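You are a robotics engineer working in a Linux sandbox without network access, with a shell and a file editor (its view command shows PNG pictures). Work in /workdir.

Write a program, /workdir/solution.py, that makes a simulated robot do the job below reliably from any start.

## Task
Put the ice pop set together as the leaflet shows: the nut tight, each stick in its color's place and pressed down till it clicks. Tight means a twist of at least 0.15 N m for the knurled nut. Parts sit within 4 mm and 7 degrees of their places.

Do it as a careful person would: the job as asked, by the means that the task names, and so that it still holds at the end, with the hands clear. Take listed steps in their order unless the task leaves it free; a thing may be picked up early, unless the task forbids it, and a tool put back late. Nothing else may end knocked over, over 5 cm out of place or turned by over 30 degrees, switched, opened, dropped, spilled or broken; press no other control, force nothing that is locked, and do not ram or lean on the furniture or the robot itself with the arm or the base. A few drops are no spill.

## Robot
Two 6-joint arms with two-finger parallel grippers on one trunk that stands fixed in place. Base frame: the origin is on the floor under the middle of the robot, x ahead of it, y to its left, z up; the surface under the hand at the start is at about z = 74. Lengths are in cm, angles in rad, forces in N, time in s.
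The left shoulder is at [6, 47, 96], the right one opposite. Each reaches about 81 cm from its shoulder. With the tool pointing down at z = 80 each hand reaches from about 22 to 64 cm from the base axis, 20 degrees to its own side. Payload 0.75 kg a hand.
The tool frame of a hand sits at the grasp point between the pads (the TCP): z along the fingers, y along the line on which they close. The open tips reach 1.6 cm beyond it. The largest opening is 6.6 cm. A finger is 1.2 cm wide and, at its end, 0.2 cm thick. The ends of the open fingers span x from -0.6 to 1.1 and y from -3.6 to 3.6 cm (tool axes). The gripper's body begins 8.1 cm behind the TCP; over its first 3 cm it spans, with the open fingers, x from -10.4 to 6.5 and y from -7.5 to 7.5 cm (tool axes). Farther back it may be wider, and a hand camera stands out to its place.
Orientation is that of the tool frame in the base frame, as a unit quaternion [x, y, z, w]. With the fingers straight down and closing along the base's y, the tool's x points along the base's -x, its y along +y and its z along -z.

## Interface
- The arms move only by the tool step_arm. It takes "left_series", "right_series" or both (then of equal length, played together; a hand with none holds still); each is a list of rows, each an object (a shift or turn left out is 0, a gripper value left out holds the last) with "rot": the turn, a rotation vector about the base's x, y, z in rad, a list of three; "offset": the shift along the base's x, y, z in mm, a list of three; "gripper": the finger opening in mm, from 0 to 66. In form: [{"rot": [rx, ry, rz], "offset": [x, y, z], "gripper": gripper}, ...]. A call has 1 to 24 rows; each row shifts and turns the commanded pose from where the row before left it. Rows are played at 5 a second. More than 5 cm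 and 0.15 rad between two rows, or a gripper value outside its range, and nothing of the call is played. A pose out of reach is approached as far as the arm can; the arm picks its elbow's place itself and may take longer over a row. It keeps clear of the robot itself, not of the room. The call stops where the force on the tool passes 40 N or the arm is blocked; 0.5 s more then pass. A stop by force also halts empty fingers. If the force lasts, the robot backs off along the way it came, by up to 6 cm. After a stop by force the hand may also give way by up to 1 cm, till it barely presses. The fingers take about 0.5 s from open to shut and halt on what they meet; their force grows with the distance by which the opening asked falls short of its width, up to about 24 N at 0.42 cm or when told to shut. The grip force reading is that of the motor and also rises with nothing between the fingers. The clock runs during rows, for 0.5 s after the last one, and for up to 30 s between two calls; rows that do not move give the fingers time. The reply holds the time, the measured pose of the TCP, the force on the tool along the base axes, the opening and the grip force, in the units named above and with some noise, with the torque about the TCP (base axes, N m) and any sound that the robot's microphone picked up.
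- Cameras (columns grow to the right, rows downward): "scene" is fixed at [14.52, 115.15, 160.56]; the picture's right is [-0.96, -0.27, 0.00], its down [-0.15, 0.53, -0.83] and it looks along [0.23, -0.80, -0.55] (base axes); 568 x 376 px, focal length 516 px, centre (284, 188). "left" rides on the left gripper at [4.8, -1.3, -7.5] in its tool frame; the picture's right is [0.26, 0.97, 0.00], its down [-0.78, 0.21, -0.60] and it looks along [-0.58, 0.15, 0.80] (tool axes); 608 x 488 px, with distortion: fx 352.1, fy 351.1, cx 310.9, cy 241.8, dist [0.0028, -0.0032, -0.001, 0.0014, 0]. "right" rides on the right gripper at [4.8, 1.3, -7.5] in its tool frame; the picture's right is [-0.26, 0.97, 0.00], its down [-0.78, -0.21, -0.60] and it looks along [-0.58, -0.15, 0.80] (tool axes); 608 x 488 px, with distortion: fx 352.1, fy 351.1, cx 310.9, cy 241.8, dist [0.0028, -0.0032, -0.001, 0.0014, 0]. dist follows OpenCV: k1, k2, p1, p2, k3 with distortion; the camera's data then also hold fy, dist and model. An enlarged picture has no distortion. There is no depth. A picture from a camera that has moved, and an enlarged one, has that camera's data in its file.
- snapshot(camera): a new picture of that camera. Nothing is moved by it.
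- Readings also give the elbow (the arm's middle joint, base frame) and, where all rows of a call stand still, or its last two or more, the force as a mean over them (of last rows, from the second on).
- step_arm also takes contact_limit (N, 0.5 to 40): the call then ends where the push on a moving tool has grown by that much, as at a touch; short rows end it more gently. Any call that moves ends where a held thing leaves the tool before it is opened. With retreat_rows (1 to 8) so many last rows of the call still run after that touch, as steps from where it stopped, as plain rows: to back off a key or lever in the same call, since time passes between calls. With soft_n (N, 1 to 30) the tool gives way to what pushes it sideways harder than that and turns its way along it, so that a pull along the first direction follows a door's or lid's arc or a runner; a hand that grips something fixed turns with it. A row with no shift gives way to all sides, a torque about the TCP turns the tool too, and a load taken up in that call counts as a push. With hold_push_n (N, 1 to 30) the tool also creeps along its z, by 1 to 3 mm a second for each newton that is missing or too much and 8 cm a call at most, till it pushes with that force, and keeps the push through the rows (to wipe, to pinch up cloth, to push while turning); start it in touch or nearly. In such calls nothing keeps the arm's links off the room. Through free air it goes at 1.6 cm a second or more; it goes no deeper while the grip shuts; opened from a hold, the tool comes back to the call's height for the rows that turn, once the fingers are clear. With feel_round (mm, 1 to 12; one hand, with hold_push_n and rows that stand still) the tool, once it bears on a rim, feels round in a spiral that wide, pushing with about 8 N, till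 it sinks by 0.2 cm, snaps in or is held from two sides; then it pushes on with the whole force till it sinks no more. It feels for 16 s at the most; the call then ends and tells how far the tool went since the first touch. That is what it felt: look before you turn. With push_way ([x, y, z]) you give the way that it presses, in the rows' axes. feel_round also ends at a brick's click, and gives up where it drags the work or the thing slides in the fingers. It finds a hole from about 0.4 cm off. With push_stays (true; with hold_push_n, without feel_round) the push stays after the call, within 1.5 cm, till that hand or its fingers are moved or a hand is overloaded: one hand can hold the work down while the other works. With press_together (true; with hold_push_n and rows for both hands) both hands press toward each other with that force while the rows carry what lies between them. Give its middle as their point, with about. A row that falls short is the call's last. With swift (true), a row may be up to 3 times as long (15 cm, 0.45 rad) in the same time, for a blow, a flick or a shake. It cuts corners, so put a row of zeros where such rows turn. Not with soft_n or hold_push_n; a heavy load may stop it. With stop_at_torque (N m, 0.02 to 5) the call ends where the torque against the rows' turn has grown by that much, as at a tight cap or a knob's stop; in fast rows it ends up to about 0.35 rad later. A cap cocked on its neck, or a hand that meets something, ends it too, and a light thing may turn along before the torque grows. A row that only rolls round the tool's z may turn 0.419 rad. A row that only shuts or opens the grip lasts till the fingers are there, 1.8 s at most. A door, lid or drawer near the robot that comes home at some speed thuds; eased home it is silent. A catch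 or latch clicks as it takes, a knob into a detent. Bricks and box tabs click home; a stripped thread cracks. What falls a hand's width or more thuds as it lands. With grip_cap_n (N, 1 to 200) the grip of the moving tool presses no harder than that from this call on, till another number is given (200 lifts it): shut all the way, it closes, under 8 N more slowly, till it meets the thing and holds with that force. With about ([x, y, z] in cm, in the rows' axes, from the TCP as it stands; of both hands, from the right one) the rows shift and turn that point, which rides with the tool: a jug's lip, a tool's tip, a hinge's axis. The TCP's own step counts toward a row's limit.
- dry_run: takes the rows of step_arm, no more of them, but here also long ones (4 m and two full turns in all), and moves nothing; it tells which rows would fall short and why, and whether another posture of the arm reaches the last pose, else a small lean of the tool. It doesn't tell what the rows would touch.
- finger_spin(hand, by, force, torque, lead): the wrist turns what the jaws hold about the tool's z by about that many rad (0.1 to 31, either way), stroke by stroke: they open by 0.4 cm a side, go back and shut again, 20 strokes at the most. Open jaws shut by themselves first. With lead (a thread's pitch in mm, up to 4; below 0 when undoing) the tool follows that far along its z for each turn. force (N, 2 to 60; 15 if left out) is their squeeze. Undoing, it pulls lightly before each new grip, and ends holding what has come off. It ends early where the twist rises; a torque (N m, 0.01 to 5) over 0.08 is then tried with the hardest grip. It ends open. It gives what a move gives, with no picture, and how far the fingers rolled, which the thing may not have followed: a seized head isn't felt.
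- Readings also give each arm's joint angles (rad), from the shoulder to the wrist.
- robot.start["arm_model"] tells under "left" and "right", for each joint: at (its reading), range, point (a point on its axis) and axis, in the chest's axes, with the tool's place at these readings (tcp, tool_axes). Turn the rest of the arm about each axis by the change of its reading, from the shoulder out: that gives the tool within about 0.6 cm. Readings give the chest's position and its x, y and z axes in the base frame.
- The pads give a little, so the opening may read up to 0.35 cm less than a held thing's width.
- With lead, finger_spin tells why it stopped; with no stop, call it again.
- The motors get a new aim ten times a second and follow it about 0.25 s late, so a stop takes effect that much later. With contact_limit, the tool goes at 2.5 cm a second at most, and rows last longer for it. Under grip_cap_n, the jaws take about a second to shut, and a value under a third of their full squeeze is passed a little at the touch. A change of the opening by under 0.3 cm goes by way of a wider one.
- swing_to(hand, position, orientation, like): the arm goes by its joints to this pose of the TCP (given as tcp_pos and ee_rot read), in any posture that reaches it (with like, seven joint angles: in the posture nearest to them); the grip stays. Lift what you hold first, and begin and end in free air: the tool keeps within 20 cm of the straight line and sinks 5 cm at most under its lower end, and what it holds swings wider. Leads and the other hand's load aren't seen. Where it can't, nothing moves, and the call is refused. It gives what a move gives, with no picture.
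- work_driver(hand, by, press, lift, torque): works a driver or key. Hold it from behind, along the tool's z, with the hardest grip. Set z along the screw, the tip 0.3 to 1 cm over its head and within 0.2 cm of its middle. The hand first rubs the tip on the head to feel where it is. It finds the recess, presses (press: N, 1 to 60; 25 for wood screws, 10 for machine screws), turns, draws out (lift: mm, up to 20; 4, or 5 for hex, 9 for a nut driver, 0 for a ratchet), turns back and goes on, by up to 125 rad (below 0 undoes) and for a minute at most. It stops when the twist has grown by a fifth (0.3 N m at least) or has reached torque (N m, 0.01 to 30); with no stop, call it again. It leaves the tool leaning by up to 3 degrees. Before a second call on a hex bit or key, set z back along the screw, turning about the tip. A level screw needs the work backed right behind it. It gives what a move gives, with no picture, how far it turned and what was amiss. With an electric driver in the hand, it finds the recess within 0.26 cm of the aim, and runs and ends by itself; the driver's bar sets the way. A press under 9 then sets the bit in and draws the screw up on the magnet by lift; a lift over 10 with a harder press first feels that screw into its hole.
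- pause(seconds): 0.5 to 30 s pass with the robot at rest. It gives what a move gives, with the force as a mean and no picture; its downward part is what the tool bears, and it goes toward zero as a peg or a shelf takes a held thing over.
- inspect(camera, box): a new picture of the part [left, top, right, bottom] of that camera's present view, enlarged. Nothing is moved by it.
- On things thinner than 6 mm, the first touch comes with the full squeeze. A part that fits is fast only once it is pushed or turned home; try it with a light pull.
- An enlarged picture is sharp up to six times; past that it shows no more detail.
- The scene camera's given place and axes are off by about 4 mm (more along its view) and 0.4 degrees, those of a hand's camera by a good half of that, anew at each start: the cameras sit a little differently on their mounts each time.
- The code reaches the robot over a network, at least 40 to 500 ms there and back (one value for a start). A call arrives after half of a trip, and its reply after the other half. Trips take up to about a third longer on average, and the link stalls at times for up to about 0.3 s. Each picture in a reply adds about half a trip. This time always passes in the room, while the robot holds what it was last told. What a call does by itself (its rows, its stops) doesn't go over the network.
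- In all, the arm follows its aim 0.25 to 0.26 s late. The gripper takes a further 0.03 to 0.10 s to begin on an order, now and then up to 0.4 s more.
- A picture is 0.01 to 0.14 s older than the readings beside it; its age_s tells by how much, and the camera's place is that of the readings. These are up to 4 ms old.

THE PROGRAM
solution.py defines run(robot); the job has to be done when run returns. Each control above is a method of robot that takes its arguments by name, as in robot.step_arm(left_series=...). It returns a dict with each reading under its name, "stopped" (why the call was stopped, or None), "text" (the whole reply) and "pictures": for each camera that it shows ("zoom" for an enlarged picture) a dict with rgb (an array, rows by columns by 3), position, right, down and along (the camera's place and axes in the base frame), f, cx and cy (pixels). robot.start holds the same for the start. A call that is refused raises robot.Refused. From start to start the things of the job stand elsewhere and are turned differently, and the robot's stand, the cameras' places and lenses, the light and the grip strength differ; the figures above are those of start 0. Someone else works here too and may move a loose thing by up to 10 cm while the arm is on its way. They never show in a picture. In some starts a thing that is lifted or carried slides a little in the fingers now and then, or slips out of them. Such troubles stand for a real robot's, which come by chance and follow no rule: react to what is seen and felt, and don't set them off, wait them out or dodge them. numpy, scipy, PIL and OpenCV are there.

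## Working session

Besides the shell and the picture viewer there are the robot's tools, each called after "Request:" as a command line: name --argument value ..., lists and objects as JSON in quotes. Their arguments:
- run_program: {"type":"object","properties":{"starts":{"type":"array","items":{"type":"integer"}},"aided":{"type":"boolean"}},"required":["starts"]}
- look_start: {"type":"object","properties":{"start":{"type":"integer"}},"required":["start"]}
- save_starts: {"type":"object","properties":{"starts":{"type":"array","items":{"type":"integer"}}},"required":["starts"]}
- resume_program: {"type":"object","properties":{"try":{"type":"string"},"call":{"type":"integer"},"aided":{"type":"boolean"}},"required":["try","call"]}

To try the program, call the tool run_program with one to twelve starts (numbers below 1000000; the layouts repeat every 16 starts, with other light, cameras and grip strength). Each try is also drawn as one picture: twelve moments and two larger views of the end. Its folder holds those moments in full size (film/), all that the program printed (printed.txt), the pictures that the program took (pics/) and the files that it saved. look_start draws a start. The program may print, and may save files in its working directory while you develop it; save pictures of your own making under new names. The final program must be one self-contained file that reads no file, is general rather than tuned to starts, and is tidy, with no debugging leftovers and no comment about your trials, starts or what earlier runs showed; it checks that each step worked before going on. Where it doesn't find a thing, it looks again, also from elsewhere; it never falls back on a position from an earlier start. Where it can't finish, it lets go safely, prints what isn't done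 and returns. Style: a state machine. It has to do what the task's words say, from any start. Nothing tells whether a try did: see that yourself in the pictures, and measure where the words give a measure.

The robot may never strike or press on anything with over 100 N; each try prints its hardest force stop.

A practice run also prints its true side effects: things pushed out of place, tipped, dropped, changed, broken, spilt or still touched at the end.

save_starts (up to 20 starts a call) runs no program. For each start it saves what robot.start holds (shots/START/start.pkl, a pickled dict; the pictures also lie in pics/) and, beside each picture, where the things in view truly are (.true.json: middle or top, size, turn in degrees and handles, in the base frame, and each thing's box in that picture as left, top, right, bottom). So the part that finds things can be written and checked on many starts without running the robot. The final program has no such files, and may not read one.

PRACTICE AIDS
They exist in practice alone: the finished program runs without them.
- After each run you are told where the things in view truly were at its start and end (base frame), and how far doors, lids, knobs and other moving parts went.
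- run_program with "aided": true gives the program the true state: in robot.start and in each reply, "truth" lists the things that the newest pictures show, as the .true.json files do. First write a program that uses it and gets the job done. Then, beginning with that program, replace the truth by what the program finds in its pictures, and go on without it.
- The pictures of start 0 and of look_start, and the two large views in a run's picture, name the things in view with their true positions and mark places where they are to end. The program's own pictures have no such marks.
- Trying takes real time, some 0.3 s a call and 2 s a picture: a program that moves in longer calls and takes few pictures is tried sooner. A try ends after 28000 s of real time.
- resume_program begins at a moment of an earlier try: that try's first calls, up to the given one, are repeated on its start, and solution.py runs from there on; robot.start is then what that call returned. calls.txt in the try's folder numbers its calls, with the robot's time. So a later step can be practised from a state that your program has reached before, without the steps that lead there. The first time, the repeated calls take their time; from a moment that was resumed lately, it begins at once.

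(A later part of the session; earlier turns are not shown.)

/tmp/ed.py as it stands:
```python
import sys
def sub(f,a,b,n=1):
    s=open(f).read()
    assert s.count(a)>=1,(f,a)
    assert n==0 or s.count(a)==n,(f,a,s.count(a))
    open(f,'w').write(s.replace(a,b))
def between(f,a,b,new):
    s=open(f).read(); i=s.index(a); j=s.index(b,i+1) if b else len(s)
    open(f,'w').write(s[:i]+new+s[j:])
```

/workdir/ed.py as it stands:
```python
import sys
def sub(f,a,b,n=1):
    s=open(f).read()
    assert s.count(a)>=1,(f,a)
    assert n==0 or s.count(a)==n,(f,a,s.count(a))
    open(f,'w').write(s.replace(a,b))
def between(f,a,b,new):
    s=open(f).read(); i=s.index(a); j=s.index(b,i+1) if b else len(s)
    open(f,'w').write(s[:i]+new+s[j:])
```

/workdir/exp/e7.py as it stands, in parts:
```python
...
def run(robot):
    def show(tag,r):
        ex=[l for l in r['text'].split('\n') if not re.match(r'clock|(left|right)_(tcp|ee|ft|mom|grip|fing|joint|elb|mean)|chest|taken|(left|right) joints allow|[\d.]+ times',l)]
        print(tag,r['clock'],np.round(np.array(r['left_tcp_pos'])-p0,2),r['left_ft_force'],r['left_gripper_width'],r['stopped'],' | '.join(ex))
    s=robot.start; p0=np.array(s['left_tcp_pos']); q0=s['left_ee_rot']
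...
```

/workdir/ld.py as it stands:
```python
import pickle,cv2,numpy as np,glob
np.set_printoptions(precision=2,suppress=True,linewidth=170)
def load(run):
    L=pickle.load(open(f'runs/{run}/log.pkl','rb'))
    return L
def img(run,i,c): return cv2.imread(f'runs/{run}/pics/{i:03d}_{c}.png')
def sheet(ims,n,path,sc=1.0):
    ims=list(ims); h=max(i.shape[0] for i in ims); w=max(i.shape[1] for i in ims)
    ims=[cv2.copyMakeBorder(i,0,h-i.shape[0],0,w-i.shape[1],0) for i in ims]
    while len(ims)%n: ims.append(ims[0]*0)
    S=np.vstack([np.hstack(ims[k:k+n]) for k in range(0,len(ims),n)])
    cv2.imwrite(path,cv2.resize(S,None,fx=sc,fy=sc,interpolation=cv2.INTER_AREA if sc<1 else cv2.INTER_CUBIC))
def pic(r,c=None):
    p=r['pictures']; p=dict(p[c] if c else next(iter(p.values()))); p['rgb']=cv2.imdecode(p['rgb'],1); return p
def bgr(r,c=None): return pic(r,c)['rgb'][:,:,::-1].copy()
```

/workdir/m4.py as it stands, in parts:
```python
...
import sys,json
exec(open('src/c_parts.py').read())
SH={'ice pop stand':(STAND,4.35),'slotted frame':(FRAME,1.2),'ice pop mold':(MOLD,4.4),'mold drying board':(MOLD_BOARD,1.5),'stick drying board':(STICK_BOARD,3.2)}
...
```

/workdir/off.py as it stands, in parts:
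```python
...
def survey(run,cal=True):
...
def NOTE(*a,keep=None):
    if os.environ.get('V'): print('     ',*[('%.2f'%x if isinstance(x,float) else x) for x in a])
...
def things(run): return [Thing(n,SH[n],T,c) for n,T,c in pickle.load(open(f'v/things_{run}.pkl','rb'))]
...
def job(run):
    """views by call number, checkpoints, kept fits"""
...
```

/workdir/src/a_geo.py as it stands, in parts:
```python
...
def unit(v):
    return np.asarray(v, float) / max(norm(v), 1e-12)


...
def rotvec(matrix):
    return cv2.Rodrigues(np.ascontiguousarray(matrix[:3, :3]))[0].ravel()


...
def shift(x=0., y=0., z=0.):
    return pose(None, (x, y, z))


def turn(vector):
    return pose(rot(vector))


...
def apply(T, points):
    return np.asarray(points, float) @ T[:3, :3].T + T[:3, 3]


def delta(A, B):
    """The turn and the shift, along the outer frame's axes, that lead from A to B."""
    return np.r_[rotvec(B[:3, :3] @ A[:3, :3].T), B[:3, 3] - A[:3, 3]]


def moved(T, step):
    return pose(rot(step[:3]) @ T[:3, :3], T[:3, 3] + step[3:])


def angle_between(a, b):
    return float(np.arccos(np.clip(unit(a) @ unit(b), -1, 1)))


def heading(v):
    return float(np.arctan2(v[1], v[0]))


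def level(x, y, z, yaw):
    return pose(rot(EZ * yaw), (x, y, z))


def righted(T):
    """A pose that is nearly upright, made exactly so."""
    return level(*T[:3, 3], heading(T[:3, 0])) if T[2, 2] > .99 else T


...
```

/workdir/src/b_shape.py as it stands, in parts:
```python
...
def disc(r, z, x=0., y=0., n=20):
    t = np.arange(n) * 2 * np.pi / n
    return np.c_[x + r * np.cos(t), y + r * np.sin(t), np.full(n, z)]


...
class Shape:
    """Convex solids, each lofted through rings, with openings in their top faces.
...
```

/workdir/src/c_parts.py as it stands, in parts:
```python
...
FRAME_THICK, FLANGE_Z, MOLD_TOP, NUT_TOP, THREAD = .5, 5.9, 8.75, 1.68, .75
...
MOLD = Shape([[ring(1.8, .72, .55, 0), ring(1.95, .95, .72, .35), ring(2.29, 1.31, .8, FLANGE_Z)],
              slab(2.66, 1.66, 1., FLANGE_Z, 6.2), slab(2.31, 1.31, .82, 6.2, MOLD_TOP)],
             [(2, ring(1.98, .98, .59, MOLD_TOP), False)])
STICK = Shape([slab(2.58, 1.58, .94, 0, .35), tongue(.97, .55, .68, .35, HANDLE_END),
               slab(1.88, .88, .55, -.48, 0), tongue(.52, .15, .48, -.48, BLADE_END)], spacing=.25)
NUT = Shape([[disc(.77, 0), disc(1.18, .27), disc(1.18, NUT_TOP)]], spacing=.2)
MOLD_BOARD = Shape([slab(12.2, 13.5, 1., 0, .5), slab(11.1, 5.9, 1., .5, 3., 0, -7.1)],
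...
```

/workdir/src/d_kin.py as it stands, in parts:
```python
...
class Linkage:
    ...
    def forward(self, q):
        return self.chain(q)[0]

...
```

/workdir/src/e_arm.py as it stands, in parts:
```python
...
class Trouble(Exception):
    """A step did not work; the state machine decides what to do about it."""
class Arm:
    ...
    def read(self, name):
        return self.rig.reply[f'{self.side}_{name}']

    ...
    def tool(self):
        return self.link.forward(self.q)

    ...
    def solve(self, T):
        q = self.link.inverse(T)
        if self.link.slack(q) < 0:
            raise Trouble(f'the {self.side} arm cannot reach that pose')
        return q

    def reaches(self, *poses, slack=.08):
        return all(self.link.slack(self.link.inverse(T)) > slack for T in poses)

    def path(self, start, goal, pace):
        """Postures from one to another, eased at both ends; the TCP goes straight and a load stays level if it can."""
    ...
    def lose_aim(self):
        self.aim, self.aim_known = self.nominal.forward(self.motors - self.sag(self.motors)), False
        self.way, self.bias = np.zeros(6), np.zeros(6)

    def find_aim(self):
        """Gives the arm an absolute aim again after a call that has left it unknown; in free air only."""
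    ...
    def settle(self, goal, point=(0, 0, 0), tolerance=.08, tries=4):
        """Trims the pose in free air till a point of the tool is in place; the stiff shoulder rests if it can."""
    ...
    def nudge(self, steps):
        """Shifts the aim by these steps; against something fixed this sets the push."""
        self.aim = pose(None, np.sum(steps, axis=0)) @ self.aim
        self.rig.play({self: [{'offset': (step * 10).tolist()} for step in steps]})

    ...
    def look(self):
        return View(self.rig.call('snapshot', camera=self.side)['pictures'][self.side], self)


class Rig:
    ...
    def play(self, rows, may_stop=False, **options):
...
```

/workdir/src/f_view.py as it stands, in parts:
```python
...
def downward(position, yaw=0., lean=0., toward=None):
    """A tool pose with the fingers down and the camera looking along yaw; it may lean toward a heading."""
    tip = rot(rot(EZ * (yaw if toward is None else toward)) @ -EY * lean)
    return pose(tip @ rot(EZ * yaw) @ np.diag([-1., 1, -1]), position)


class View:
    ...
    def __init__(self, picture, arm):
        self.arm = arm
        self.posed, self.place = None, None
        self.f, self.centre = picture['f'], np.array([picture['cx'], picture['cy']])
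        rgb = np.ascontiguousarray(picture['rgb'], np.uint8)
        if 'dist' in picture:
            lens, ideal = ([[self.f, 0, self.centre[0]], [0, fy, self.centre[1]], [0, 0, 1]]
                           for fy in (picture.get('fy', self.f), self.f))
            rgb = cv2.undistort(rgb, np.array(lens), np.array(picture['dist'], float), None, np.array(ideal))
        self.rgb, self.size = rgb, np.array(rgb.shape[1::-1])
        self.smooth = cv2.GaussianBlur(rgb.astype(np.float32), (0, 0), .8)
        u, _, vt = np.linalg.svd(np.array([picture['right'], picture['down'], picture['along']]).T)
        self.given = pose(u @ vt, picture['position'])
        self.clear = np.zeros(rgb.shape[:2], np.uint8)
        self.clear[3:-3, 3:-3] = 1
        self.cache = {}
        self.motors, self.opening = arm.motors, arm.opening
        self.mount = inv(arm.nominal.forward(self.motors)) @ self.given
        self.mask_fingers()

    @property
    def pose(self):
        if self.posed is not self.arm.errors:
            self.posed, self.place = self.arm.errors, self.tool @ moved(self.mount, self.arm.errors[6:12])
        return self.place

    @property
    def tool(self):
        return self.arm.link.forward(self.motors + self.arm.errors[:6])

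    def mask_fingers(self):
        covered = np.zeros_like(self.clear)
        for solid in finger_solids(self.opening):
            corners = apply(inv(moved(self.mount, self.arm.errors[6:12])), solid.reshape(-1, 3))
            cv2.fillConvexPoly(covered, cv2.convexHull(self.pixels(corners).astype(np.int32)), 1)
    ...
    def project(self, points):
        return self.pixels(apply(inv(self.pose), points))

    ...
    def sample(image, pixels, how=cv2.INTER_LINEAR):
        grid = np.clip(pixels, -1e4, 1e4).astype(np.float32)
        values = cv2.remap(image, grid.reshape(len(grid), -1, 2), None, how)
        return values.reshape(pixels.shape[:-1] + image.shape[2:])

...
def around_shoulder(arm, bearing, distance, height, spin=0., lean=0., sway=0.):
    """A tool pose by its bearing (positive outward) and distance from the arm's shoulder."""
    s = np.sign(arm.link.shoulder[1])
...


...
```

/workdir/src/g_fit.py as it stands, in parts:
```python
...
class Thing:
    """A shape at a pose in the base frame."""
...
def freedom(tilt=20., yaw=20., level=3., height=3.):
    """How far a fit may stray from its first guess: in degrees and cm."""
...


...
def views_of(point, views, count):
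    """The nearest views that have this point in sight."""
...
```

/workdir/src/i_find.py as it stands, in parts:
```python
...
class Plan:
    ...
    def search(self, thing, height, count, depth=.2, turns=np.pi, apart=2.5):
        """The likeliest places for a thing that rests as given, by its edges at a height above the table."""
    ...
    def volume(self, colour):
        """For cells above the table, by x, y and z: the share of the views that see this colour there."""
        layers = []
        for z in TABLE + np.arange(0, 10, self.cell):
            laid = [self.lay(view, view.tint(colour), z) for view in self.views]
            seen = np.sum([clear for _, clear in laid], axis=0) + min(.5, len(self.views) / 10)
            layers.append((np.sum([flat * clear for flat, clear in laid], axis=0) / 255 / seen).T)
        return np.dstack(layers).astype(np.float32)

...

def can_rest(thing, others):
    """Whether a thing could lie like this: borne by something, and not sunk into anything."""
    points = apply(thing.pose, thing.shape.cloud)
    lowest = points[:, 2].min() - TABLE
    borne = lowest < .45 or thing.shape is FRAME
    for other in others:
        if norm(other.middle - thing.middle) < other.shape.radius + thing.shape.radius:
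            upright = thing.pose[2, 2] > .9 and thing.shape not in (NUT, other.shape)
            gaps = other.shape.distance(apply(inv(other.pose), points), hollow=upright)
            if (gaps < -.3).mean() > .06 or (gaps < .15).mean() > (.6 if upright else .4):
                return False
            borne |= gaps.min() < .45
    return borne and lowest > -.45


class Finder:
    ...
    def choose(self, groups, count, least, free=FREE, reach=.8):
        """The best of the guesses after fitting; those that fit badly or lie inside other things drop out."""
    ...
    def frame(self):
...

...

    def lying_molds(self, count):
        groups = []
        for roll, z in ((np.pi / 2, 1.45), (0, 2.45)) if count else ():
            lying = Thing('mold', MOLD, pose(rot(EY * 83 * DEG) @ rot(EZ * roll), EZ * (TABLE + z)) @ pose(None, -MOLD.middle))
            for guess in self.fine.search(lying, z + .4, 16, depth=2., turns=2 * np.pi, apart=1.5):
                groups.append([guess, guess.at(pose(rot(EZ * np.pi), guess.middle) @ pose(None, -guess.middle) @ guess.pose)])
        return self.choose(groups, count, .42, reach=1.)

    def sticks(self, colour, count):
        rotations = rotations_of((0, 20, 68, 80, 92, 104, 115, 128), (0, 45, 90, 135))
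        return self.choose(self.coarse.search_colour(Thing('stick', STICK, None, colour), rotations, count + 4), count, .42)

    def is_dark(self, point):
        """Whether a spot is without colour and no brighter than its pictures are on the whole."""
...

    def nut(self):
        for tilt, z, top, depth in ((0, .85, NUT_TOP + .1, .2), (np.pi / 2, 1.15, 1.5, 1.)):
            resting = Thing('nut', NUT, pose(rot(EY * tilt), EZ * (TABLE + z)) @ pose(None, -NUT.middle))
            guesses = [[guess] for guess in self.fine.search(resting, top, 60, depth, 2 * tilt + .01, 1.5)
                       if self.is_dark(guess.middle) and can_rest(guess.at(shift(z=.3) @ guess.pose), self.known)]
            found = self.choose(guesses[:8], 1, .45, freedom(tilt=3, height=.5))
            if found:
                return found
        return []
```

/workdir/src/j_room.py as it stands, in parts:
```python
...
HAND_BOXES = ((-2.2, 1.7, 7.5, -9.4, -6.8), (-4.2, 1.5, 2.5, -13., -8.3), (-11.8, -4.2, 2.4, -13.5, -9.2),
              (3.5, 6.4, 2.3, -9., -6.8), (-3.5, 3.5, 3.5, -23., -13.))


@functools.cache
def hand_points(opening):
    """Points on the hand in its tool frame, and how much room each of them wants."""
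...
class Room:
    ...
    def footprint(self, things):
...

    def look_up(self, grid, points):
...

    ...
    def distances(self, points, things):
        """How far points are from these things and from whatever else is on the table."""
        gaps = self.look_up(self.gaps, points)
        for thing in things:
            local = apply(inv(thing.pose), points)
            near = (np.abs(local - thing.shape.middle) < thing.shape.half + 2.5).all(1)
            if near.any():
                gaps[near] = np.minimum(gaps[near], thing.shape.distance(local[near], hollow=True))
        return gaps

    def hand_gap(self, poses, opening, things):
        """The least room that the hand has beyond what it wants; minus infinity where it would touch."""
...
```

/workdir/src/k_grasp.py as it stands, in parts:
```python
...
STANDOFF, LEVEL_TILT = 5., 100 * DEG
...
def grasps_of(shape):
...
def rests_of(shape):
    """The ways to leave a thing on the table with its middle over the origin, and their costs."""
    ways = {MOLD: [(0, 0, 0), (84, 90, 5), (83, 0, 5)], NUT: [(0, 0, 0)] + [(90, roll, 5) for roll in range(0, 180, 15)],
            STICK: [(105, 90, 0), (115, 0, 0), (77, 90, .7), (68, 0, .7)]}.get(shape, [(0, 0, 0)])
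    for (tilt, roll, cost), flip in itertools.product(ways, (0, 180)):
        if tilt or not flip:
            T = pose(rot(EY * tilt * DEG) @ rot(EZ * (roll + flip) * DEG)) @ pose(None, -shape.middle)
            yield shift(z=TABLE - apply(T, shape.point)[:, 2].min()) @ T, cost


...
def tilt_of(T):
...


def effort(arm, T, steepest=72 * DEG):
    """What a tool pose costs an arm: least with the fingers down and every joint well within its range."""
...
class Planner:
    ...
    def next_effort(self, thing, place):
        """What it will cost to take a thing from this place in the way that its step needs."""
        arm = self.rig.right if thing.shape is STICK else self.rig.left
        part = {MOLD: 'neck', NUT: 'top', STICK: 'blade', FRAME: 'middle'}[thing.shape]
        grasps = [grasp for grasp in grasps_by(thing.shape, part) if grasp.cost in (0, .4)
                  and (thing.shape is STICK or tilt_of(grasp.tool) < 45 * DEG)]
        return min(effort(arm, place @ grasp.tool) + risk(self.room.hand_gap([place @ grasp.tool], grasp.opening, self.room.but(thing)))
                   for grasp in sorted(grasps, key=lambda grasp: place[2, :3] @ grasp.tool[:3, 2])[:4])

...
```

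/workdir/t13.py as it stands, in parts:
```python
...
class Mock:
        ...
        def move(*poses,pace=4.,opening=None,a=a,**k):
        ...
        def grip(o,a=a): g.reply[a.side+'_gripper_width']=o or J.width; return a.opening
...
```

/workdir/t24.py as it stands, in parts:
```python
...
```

```bash
cd /workdir && export OMP_NUM_THREADS=1 && cp -r src src_016 && python - <<'E'
from ed import *
sub('src/c_parts.py',"NUT = Shape([[disc(.77, 0), disc(1.18, .27), disc(1.18, NUT_TOP)]], spacing=.2)",
"NUT = Shape([[disc(.77, 0), disc(1.18, .27), disc(1.155, NUT_TOP)]], spacing=.2)\nSTUD = Shape([[disc(r, z, n=12) for r, z in ((.29, -.4), (.29, .95), (.2, 1.1))]], spacing=.1)")
# memory
sub('src/f_view.py',"        self.smooth = cv2.GaussianBlur(rgb.astype(np.float32), (0, 0), .8)\n","")
sub('src/f_view.py',"""    @property
    def pose(self):""","""    @property
    @functools.lru_cache(12)
    def smooth(self):
        return cv2.GaussianBlur(self.rgb.astype(np.float32), (0, 0), .8)

    @property
    def pose(self):""")
# body
sub('src/j_room.py',"""        gaps = self.look_up(self.gaps, points)
""","""        gaps = np.minimum(self.look_up(self.gaps, points), (points[:, [0, 2]] - TRUNK_CORNER).max(1))
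""")
sub('src/j_room.py','''"""How far points are from these things and from whatever else is on the table."""''','''"""How far points are from these things, from whatever else is on the table and from the robot's trunk."""''')
sub('src/j_room.py',"(-3.5, 3.5, 3.5, -23., -13.))\n","(-3.5, 3.5, 3.5, -23., -13.))\n# The x and z of the upper front edge of the robot's trunk.\nTRUNK_CORNER = (18., 86.)\n")
between('src/k_grasp.py',"        part = {MOLD: 'neck'","        return min(effort(arm, place","""        grasps = [grasp for grasp in grasps_of(thing.shape) if grasp.cost in (0, .4)
                  and (grasp.part == 'blade' if thing.shape is STICK else tilt_of(grasp.tool) < 46 * DEG)]
""")
E
cat > t26.py <<'E'
from off import *
def both(n,vs,oth=()):
    a=fit(n,vs,.5,FREE,oth); b=fit(a.at(a.pose@shift(z=NUT_TOP)@turn(EX*np.pi)),vs,.4,FREE,oth)
    def hole(t):
        r=[]
        for v in vs:
            if angle_between(v.pose[:3,3]-t.pose[:3,3],-t.pose[:3,2])<1.2:
                i,o=(v.sample(v.smooth,v.project(apply(t.pose,disc(x,0)))).sum(1) for x in (.17,.62)); r.append(np.percentile(i,25)/np.median(o))
        return np.array(r)
    return '%.2f %.2f'%(a.score,b.score),hole(a),hole(b)
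for s in (4,7):
    g,V,P,K=job(f'016_start{s}')
    T=[(i,t) for i,(n,k,r) in enumerate(g.log) for t in r.get('truth',[]) if 'nut' in t['name']]
    i,t=T[-1]; c=np.array(t['centre']); first=min(j for j,u in T if norm(np.array(u['centre'])-c)<.3)
    vs=views_of(c,[V[j] for j in V.calls if j>=first][-38:],10)
    for tl in (t['tilt'],180-t['tilt']):
      best=max((fit(Thing('nut',NUT,pose(rot(EZ*y*DEG)@rot(EY*tl*DEG),c-EZ*.1)@shift(z=-.85)),vs,.6) for y in range(0,360,30)),key=lambda t:t.score)
      print(s,best.pose[:3,2],t['yaw'],*both(best,vs))
for s in range(0,16,2):
    run=f'{"010" if s<8 else "011"}_start{s}'; g,V,T=survey(run); th=things(run); n=[t for t in th if t.name=='nut'][0]
    print(s,*both(n,views_of(n.middle,V,10),[t for t in th if t is not n]))
E
python t26.py
```

```text
4 [ 0.22  0.98 -0.01] -16.0 0.79 0.71 [0.63 0.68] []
4 [ 0.22  0.98 -0.01] -16.0 0.79 0.71 [0.63 0.68] []
7 [-0.5  -0.39  0.77] -174.0 0.74 0.80 [] [0.98 0.95 0.72]
7 [ 0.5   0.4  -0.76] -174.0 0.80 0.74 [0.98 0.95 0.72] []
0 0.71 0.75 [] [0.99 1.01 1.   1.02 0.99 0.99 0.96 0.91 1.01 0.97]
2 0.81 0.86 [] [0.98 1.01 0.99 0.99 1.   0.99 0.99 1.   0.98 1.  ]
4 0.82 0.90 [] [1.   1.   0.94 0.98 0.93 0.98 0.98 0.93 0.88]
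6 0.80 0.82 [] [1.03 0.86 1.   0.99 0.97 0.   0.95 1.01 0.94]
8 0.79 0.79 [] [1.01 1.   0.98 1.   0.99 0.96 1.01 0.98 0.98 1.  ]
10 0.70 0.73 [] [1.01 0.94 0.85 1.   1.06 0.89 0.99 0.86 0.78 0.67]
12 0.69 0.69 [] [0.97 1.   0.98 1.02 0.98 1.03 1.05 0.99 0.17 0.99]
14 0.83 0.89 [] [0.99 0.99 1.   1.   0.99 1.01 1.   1.   0.99 0.99]
```

```bash
cd /workdir && export OMP_NUM_THREADS=1 && python - <<'E'
from ed import *
f='src/i_find.py'
between(f,"    def lying_molds(self, count):","    def sticks(self","""    def fallen_molds(self, count, floor):
        \"\"\"Molds that lie on a side or stand on their heads, at this height above the table.\"\"\"
        groups = []
        for tilt, roll, z, top, depth in ((83, 90, 1.45, 1.85, 2.), (83, 0, 2.45, 2.85, 2.), (180, 0, 4.4, 2.85, .4)):
            fallen = Thing('mold', MOLD, resting(MOLD, tilt, roll, floor + z))
            for guess in self.fine.search(fallen, floor + top, 16 if tilt < 90 else 6, depth, 2 * np.pi, 1.5):
                groups.append([guess, guess.at(pose(rot(EZ * np.pi), guess.middle) @ pose(None, -guess.middle) @ guess.pose)])
        return self.choose(groups, count, .42, reach=1.)

""")
between(f,"    def nut(self):",None,"""    def hole_shade(self, nut):
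        \"\"\"How bright the middle of a nut's underside is beside its rim; a value in between if no view shows it.\"\"\"
        shades = []
        for view in views_of(nut.middle, self.views, 10):
            if angle_between(view.pose[:3, 3] - nut.pose[:3, 3], -nut.pose[:3, 2]) < 1.2:
                middle, rim = (view.sample(view.smooth, view.project(apply(nut.pose, disc(r, 0)))).sum(1) for r in (.17, .62))
                shades.append(np.percentile(middle, 25) / (np.median(rim) + 1))
        return np.median(shades or [.8])

    def nut(self, floor):
        \"\"\"The nut, either way up or on its side, at this height above the table.\"\"\"
        for tilt, z, top, depth, turns in ((0, .85, NUT_TOP, .2, .01), (90, 1.15, 1.5, 1., np.pi), (45, 1.4, 2., 1., 2 * np.pi)):
            places = self.fine.search(Thing('nut', NUT, resting(NUT, tilt, 0, floor + z)), floor + top, 60, depth, turns, 1.5)
            guesses = [[guess] for guess in places
                       if self.is_dark(guess.middle) and can_rest(guess.at(shift(z=.3) @ guess.pose), self.known)]
            for nut in self.choose(guesses[:8], 1, .45, freedom(tilt=3 + tilt / 5, height=.5)):
                nut.pose = min(nut, nut.at(nut.pose @ shift(z=NUT_TOP) @ turn(EX * np.pi)), key=self.hole_shade).pose
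                return [nut]
        return []


""")
sub(f,"def can_rest(thing, others):",'''def resting(shape, tilt, roll, height):
    """A pose with the shape's middle at this height above the table; the angles are in degrees."""
    return pose(rot(EY * tilt * DEG) @ rot(EZ * roll * DEG), EZ * (TABLE + height)) @ pose(None, -shape.middle)


def can_rest(thing, others):''')
sub(f,"for z in TABLE + np.arange(0, 10, self.cell):","for z in TABLE + np.arange(0, 16, self.cell):")
sub('src/k_grasp.py',"T = pose(rot(EY * tilt * DEG) @ rot(EZ * (roll + flip) * DEG)) @ pose(None, -shape.middle)","T = resting(shape, tilt, roll + flip, 0)")
E
cat > src/l_hands.py <<'E'
# ---------------------------------------------------------------- handling things

EMPTY = .1
# Where a part is tried on its pins, one after the other: shifts along x and y, and a turn.
PECKS = [(0, 0, 0)] * 2 + [(*(rot(EZ * 2.4 * k) @ EX)[:2] * (.07 + .01 * k), (k % 3 - 1) * .04 * k * DEG) for k in range(13)]


def parking(arm):
    return around_shoulder(arm, .55, 32, 28, 0., -.2)


class Hands:
    """Carries out what the planner has chosen, and checks each move by sight and touch."""

    def __init__(self, rig, room):
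        self.rig, self.room = rig, room

    @staticmethod
    def bulk(arm):
        """Points on the hand and on its load, in the tool frame."""
        points = hand_points(WIDEST)[0]
        return np.vstack([points, apply(arm.in_hand, arm.held.shape.cloud)]) if arm.held else points

    def raised(self, arm, T, floor):
        """A pose with the hand and its load above a level; it is drawn toward the shoulder if it has to be."""
        inward = arm.link.shoulder + unit((T[:3, 3] - arm.link.shoulder) * [1, 1, 0]) * 40 - T[:3, 3]
        upright = unit(np.cross(T[:3, 2], -EZ)) * tilt_of(T)
        for pull, right in sorted(itertools.product(np.linspace(0, 1, 11), repeat=2), key=lambda s: s[0] + 2 * s[1]):
            goal = moved(T, np.r_[upright * right, inward * [pull, pull, 0]])
            goal = shift(z=max(floor - apply(goal, self.bulk(arm))[:, 2].min(), 0)) @ goal
            if arm.reaches(goal):
                break
        return goal

    def travel(self, arm, goal, opening=None):
        """Goes to a pose over the top of the things on the way."""
        start = arm.tool
        line = np.linspace(start[:2, 3], goal[:2, 3], 20)
        floor = 2.5 + max([TABLE + 9] + [apply(thing.pose, thing.shape.cloud)[:, 2].max() for thing in self.room.but(arm.held)
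                                         if norm(line - thing.middle[:2], axis=1).min() < 20])
        for extra in range(0, 10, 2):
            up, over = (self.raised(arm, T, floor + extra) for T in (start, goal))
            postures = arm.path(arm.solve(up), arm.solve(over), 5.)
            if min(apply(arm.link.forward(q), self.bulk(arm))[:, 2].min() for q in postures) > floor - 1:
                break
        if not arm.aim_known:
            arm.move(up)
            arm.find_aim()
        arm.bias = np.zeros(6)
        arm.move(up, over, goal, pace=3. if arm.held else 4.5, opening=opening)

    def park(self, arm):
        if norm(arm.tool[:3, 3] - parking(arm)[:3, 3]) > 4:
            self.travel(arm, parking(arm), None if arm.held else WIDEST)

    def make_room(self, arm, point):
        """Parks the other arm if it is anywhere near the way to a point."""
        other = self.rig.right if arm is self.rig.left else self.rig.left
        if norm(np.linspace(arm.tool[:2, 3], point[:2], 9) - other.tool[:2, 3], axis=1).min() < 36:
            self.park(other)

    def locate(self, thing, views, reach=.8, turns=(0,)):
        """Corrects the place of a thing that rests where it was seen before."""
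        for angle in turns:
            seen = fit(thing.at(thing.pose @ turn(EZ * angle)), views, reach, RESTING, self.room.but(thing))
            NOTE('locate', thing.name, thing.colour, seen.score, seen.in_view, delta(thing.pose, seen.pose) / [DEG, DEG, DEG, 1, 1, 1], keep=[seen]) if angle == 0 or seen.score > .45 else 0 #DEBUG
            if seen.score > .45 or seen.in_view < 2:
                thing.pose = seen.pose
                return
        raise Trouble(f'the {thing.name} is not where it was')

    def inspect_load(self, arm, reach=.8):
        """Finds how the load sits in the fingers, also if it has slid or turned; gives the view that showed it."""
        view, thing = arm.look(), arm.held
        if arm.opening < EMPTY:
            raise Trouble(f'the {thing.name} has slipped out of the fingers')
        loose = np.r_[np.array([.2, .2, .2] if thing.shape is NUT else [4, 12, 4]) * DEG, .4, .2, .4]

        def slid(step):
            T = view.tool @ shift(z=1) @ moved(np.eye(4), step) @ shift(z=-1) @ arm.in_hand
            return fit(thing.at(T), [view], reach, loose, axes=view.tool[:3, :3])

        seen = slid(np.zeros(6))
        if seen.score < .5:
            NOTE('load at first', seen.score) #DEBUG
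            others = [slid(step * size) for step in np.diag([.1, .12, .1, .5, .1, .5]) for size in (-4, -3, -2, -1, 1, 2, 3, 4)]
            seen = max([seen] + others, key=lambda guess: guess.score + .06 * (guess is seen))
        NOTE('load', thing.name, seen.score, seen.in_view, delta(arm.in_hand, inv(view.tool) @ seen.pose) / [DEG, DEG, DEG, 1, 1, 1], arm.opening, keep=[seen]) #DEBUG
        if seen.score < .25:
            raise Trouble(f'the {thing.name} is not in the fingers as it should be')
        arm.in_hand, thing.pose = inv(view.tool) @ seen.pose, seen.pose
        return view

    def close_on(self, arm, thing, grasp, way):
        """Goes in from the standoff and shuts the fingers."""
        goal = thing.pose @ grasp.tool
        arm.move(pose(None, way * .46) @ goal, pace=2.)
        arm.settle(pose(None, way * .46) @ goal, tolerance=.15)
        arm.move(goal, pace=1.)
        arm.settle(goal, tolerance=.15, tries=2)
        width = arm.grip(0)
        NOTE('grip', thing.name, grasp.part, grasp.width, width, delta(goal, arm.tool) / [DEG, DEG, DEG, 1, 1, 1]) #DEBUG
        if width < EMPTY or abs(width - grasp.width) > .62:
            arm.grip(grasp.opening)
            raise Trouble(f'the fingers missed the {thing.name}')
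        arm.held, arm.in_hand, arm.taken_from = thing, inv(arm.tool) @ thing.pose, thing.pose
        arm.in_hand[1, 3] = inv(grasp.tool)[1, 3]

    def seize(self, choice):
        arm, thing, grasp = choice.arm, choice.thing, choice.grasp
        NOTE('seize', thing.name, thing.colour, thing.middle, arm.side, grasp.part, grasp.width, 'tilt', tilt_of(thing.pose @ grasp.tool) / DEG, 'then', tilt_of((choice.place[0] if len(choice.place) == 2 else choice.place) @ grasp.tool) / DEG, 'cost', choice.cost, choice.way_out) #DEBUG
        self.make_room(arm, thing.middle)
        self.travel(arm, pose(None, choice.way_in) @ thing.pose @ grasp.tool, grasp.opening)
        self.locate(thing, [arm.look()])
        self.close_on(arm, thing, grasp, choice.way_in)

    def pick(self, choice):
        self.seize(choice)
        choice.arm.move(pose(None, choice.way_out) @ choice.arm.tool, pace=1.5)
        self.inspect_load(choice.arm)

    @staticmethod
    def holding_at(arm, place, height):
        """The tool's pose that has the load at a height over a place."""
        return shift(z=height) @ place @ inv(arm.in_hand)

    @staticmethod
    def offset(arm, place):
        return (arm.tool @ arm.in_hand - place)[:3, 3]

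    def lower(self, arm, place, height, tolerance, point=(0, 0, 0)):
        """Brings the load to a height over its place, with one of its points as exact as asked."""
        goal = self.holding_at(arm, place, height)
        arm.move(goal, pace=1.5)
        arm.settle(goal, apply(arm.in_hand, point), tolerance)

    def put_on_pins(self, arm, sight, tops, home):
        """Lowers the load onto pins whose tops are this high, till it is at the height of home; gives its place.

        sight(view) tells the place. Where the load lands on the pins, it is lifted and tried a little to the side.
        """
        for x, y, yaw in PECKS:
            hover, place = arm.tool, sight(self.inspect_load(arm, .5))
            tried = place @ level(x, y, 0, yaw)
            self.lower(arm, tried, tops + .9, .07)
            arm.move(self.holding_at(arm, tried, tops + .35), pace=.3)
            NOTE('peck', x, y, self.offset(arm, place) @ arm.tool[:3, :3]) #DEBUG
            steps = [-self.offset(arm, shift(z=tops + .35) @ tried) * .7]
            for height in np.linspace(tops + .35, home - .3, round(tops - home + .65) + 1)[1:]:
                arm.nudge(steps + [EZ * (height - self.offset(arm, place)[2] - np.sum(steps, axis=0)[2]) / 4] * 4)
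                NOTE('  down', height, self.offset(arm, place) @ arm.tool[:3, :3], self.offset(arm, place)[2], arm.read('ft_force')) #DEBUG
                steps = [0 * EZ]
                if self.offset(arm, place)[2] > height + .5:
                    break
            else:
                return place
            arm.move(shift(z=1.5) @ arm.tool, hover, pace=1.)
        raise Trouble(f'the {arm.held.name} does not go on')

    def press_home(self, arm, place):
        """Presses the load down, ever harder and with a wiggle, till it snaps in."""
        snaps, circle = self.rig.snaps, np.diff(np.vstack([0 * EZ, disc(1, 0, n=8), EX, 0 * EZ]), axis=0)
        arm.move(self.holding_at(arm, place, -.4), pace=.3)
        for radius, deeper in ((0, .3), (.2, .2), (.35, .2), (0, .5)):
            NOTE('press', self.rig.snaps > snaps, delta(place, arm.tool @ arm.in_hand) / [DEG, DEG, DEG, 1, 1, 1], arm.read('ft_force')) #DEBUG
            if self.rig.snaps > snaps:
                break
            arm.nudge([-EZ * deeper, *(circle * radius if radius else [])])
        arm.move(arm.tool, pace=1.)

    def let_go(self, arm, spare=1.2):
        """Opens the fingers and draws them back along their length."""
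        if arm.held:
            arm.held.pose, arm.held = arm.tool @ arm.in_hand, None
        arm.grip(min(arm.opening + spare, WIDEST))
        backs = [arm.tool @ shift(z=-back) for back in (STANDOFF, 3., 1.5)]
        arm.move(*[T for T in backs if arm.reaches(T, slack=0)][:1], pace=2.)

    def put_down(self, arm, place):
        thing = arm.held
        self.make_room(arm, place[:3, 3])
        self.travel(arm, self.holding_at(arm, place, 3.5))
        self.inspect_load(arm, .5)
        self.lower(arm, place, 2., .2)
        for height in (.9, -.15):
            arm.move(self.holding_at(arm, place, height), pace=.5)
            NOTE('put', thing.name, place[:3, 3], self.offset(arm, place)) #DEBUG
            if self.offset(arm, place)[2] > height + 1:
                self.room.bare &= ~self.room.footprint([thing.at(place)])
                raise Trouble(f'the {thing.name} does not come down to the table')
        self.let_go(arm, 2.)
        thing.pose = place
        self.find_again(arm, thing)

    def lay_down(self, arm):
        """Lowers the load where it is, till it bears on something, and lets it go."""
        drop = apply(arm.tool, self.bulk(arm))[:, 2].min() - TABLE
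        self.rig.play({arm: [{'offset': [0, 0, -drop / 2]}] * 20}, may_stop=True, contact_limit=12)
        arm.lose_aim()
        self.let_go(arm)

    def find_again(self, arm, thing):
        """Looks from several sides how a thing has come to lie."""
        views = [arm.look()] + self.look_around(arm, thing.middle, 2)
        seen = fit(thing, views, 1.6, FREE, self.room.but(thing))
        NOTE('again', thing.name, seen.score, delta(thing.pose, seen.pose) / [DEG, DEG, DEG, 1, 1, 1], keep=[seen]) #DEBUG
        if seen.score < .45 or not can_rest(seen, self.room.but(thing)):
            raise Trouble(f'the {thing.name} did not stay where it was put')
        thing.pose = righted(seen.pose) if thing.shape in (NUT, STAND) else seen.pose

    def look_around(self, arm, point, count, height=18.):
        """Views of a point from different sides."""
        bearing, views = heading(point - arm.link.shoulder), []
        for spin in np.linspace(-1, 1, count) * (.3 + .45 * count) * (1 if arm.q[5] > 0 else -1):
            for lean in (0, .3, .6):
                T = downward(point * [1, 1, 0] + EZ * (TABLE + height), bearing + spin, lean, bearing)
                T = pose(None, -rot(EZ * (bearing + spin)) @ EX * .45 * (T[2, 3] - point[2]) - rot(EZ * bearing) @ EX * lean * 12) @ T
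                if arm.reaches(T) and self.room.hand_gap([T], WIDEST, self.room.but(arm.held)) > 1:
                    self.travel(arm, T, None if arm.held else WIDEST)
                    views.append(arm.look())
                    break
        return views

    def pass_over(self, place, taking):
        """The left hand takes the right hand's stick by its handle."""
        left, right = self.rig.arms
        stick = right.held
        self.make_room(right, place[:3, 3])
        self.travel(right, self.holding_at(right, place, 0))
        self.inspect_load(right, .5)
        self.travel(left, stick.pose @ taking.tool @ shift(z=-STANDOFF - 1), taking.opening)
        seen = fit(stick, [left.look()], 1.2, freedom(1.5, 1.5, .4, .4))
        NOTE('meet', seen.score, delta(stick.pose, seen.pose) / [DEG, DEG, DEG, 1, 1, 1], keep=[seen]) #DEBUG
        if seen.score < .35:
            raise Trouble('the left hand does not see the stick')
        stick.pose = seen.pose
        self.close_on(left, stick, taking, stick.pose[:3, 2] * STANDOFF)
        left.taken_from = right.taken_from
        self.let_go(right, 2.)
        self.inspect_load(left)


E
cat > t27.py <<'E'
from off import *
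for s in (0,5,12):
    g,V,P,K=job(f'016_start{s}')
    for n,(i,w,(m,)) in enumerate(K):
        if w!='meet': continue
        j,_,(b,)=K[n-1]; k,_,(a,)=K[n+1]
        one=fit(b,[V[i]],1.2,freedom(1.5,1.5,.4,.4)); fr=fit(b,[V[i]],1.2,freedom(5,5,.4,.4))
        def d(t):
            D=inv(a.pose)@t.pose; return np.r_[rotvec(D)/DEG,apply(D,EZ*2.6)-EZ*2.6].round(1)
        print(s,'own',d(b),'two',d(m),'one %.2f'%one.score,d(one),'free %.2f'%fr.score,d(fr))
E
python t27.py
```

```text
0 own [-0.5 -0.8  0.9 -0.6 -0.3  0.1] two [-0.9 -4.5 -0.2 -0.4 -0.1  0.3] one 0.80 [-0.4 -0.9 -0.7 -0.3 -0.2  0.1] free 0.81 [ 0.2 -2.  -1.2 -0.4 -0.2  0.1]
0 own [ 0.1 -1.3  0.1 -0.1  0.2  0. ] two [ 0.1 -1.3  0.6 -0.1  0.2  0. ] one 0.83 [-0.2 -1.5  0.5 -0.1  0.2  0.2] free 0.84 [-1.1 -1.8  0.6 -0.1  0.2  0.2]
0 own [-0.7 -0.4  1.1 -0.4 -0.1 -0. ] two [-0.9 -5.8  0.4 -0.4 -0.   0.2] one 0.77 [-0.7 -0.7 -0.2 -0.2 -0.   0. ] free 0.76 [-1.  -1.4 -0.7 -0.2 -0.   0. ]
0 own [-1.  -1.2  1.3 -0.6 -0.1  0.2] two [-1.8  1.  -0.6 -0.1  0.   0.1] one 0.77 [-1.  -1.4 -0.5 -0.2  0.   0.2] free 0.78 [-0.9 -1.7 -1.1 -0.3  0.   0.2]
0 own [ 2.9  2.2 -1.5  0.1 -0.1  0.2] two [2.3 2.3 0.6 0.1 0.  0.3] one 0.63 [ 2.8  2.3 -0.   0.1  0.   0.2] free 0.62 [2.5 2.6 0.6 0.1 0.  0.2]
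0 own [-1.9 -2.8  3.4 -0.8 -0.2  0.2] two [-1.7 -7.   1.1 -0.5 -0.1  0.5] one 0.78 [-1.7 -2.8  1.4 -0.3 -0.1  0.1] free 0.79 [-1.2 -2.1  0.6 -0.3 -0.1  0.1]
5 own [ 0.2 -0.3  0.6 -0.1 -0.1 -0.2] two [ 0.2 -0.4  0.4 -0.1 -0.1 -0.2] one 0.78 [-0.  -0.9  0.3 -0.  -0.1 -0. ] free 0.77 [-0.2 -1.8  0.2 -0.1 -0.1 -0. ]
5 own [-0.9 -1.1  2.6 -0.4 -0.1  0.1] two [-0.6 -1.9  0.3 -0.3 -0.1  0.1] one 0.77 [-0.9 -1.8  0.7 -0.2 -0.   0.1] free 0.79 [-0.4 -3.1 -0.  -0.3 -0.1  0.1]
5 own [-0.1 -0.6 -0.5 -0.2 -0.2 -0. ] two [-0.1 -4.9 -0.2 -0.1 -0.1  0.2] one 0.79 [-0.1 -0.9 -0.9 -0.  -0.1 -0. ] free 0.80 [-0.  -2.2 -1.1 -0.1 -0.1 -0. ]
5 own [-1.4 -0.5  0.2  0.1  0.2 -0.1] two [-1.7 -1.2 -0.1  0.   0.1 -0.1] one 0.80 [-1.6 -0.3 -0.1  0.   0.1  0. ] free 0.82 [-2.  -0.3 -0.2  0.   0.1  0. ]
5 own [ 0.7  0.6 -2.9  0.   0.2 -0.1] two [ 1.5  0.  -0.9  0.1  0.1 -0. ] one 0.86 [ 0.8  0.4 -1.3  0.1  0.1  0. ] free 0.86 [ 1.2  0.2 -0.7  0.   0.1  0. ]
5 own [-4.9  4.5  0.7  0.2  0.3 -0.5] two [ -1.8 -10.9   0.7  -0.2   0.2   0.3] one 0.79 [-5.5  3.  -1.   0.2  0.2 -0.1] free 0.79 [-6.   2.3 -1.9  0.1  0.2 -0.1]
12 own [-3.5 -4.3  3.2 -0.4  0.3  0.1] two [-1.1 -6.1 -0.4 -0.3  0.1  0.2] one 0.73 [-3.4 -4.6  1.  -0.2  0.1 -0. ] free 0.74 [-2.9 -4.4 -0.1 -0.2  0.1 -0.1]
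12 own [-1.  -0.8  4.1  0.1  0.1  0.2] two [-1.  -1.1  0.2  0.1  0.1  0.2] one 0.81 [-1.4 -1.1  1.4  0.1  0.1  0.2] free 0.86 [-1.7 -1.   0.4  0.1  0.2  0.2]
12 own [-0.1  0.4 -0.5 -0.4  0.1 -0. ] two [ 2.3  0.6 -0.6 -0.2 -0.   0.4] one 0.83 [ 0.3  0.5 -0.3 -0.1  0.1  0.2] free 0.84 [ 0.8  1.  -0.2 -0.1  0.1  0.2]
12 own [ 1.5  5.3 -0.2  0.1  0.1 -0.2] two [ 3.7 -0.2  0.2 -0.1 -0.1 -0. ] one 0.84 [ 1.5  5.4 -0.   0.2 -0.1  0.1] free 0.83 [ 1.9  5.2 -0.   0.2 -0.1  0.1]
12 own [-1.8  1.8 -0.1 -0.   0.2 -0.3] two [-1.7 -2.3  0.  -0.2  0.2  0. ] one 0.68 [-2.1 -0.5 -0.4 -0.2  0.2  0. ] free 0.70 [-2.1 -1.9 -0.6 -0.2  0.2 -0. ]
12 own [-0.5 -1.  -0.1 -0.3 -0.1  0.2] two [-0.8 -1.9  0.3 -0.2 -0.   0.1] one 0.76 [-0.6 -1.8 -0.2 -0.2  0.   0.1] free 0.75 [-0.8 -2.2 -0.1 -0.2  0.   0.1]
```

```bash
cd /workdir && export OMP_NUM_THREADS=1 && python t24.py; grep -h "" runs/018_*/trace.txt | cut -c1-170 | head -40
```

```text
0 0.37 stud-frame [0.03 0.03 0.  ] before [ 0.03 -0.03 -1.57] down [ 0.   -0.04 -0.52]
5 0.44 stud-frame [ 0.03 -0.03  0.  ] before [ 0.   -0.02 -1.63] down [-0.04 -0.08 -0.48]
12 0.38 stud-frame [ 0.03 -0.02  0.  ] before [ 0.03 -0.09 -1.65] down [-0.01 -0.1  -0.53]
2 0.45 stud-frame [0.06 0.04 0.  ] before [ 0.07 -0.03 -1.63] down [ 0.21  0.01 -0.89]
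4 0.39 stud-frame [0.07 0.07 0.  ] before [ 0.03 -0.09 -1.58] down [ 0.15 -0.2  -0.91]
7 0.41 stud-frame [-0.02  0.06 -0.  ] before [ 0.15 -0.18 -1.64] down [ 0.3  -0.18 -0.87]
13 0.43 stud-frame [ 0.02 -0.01 -0.  ] before [ 0.08  0.04 -1.59] down [ 0.27  0.17 -0.86]grep: runs/018_*/trace.txt: No such file or directory
```

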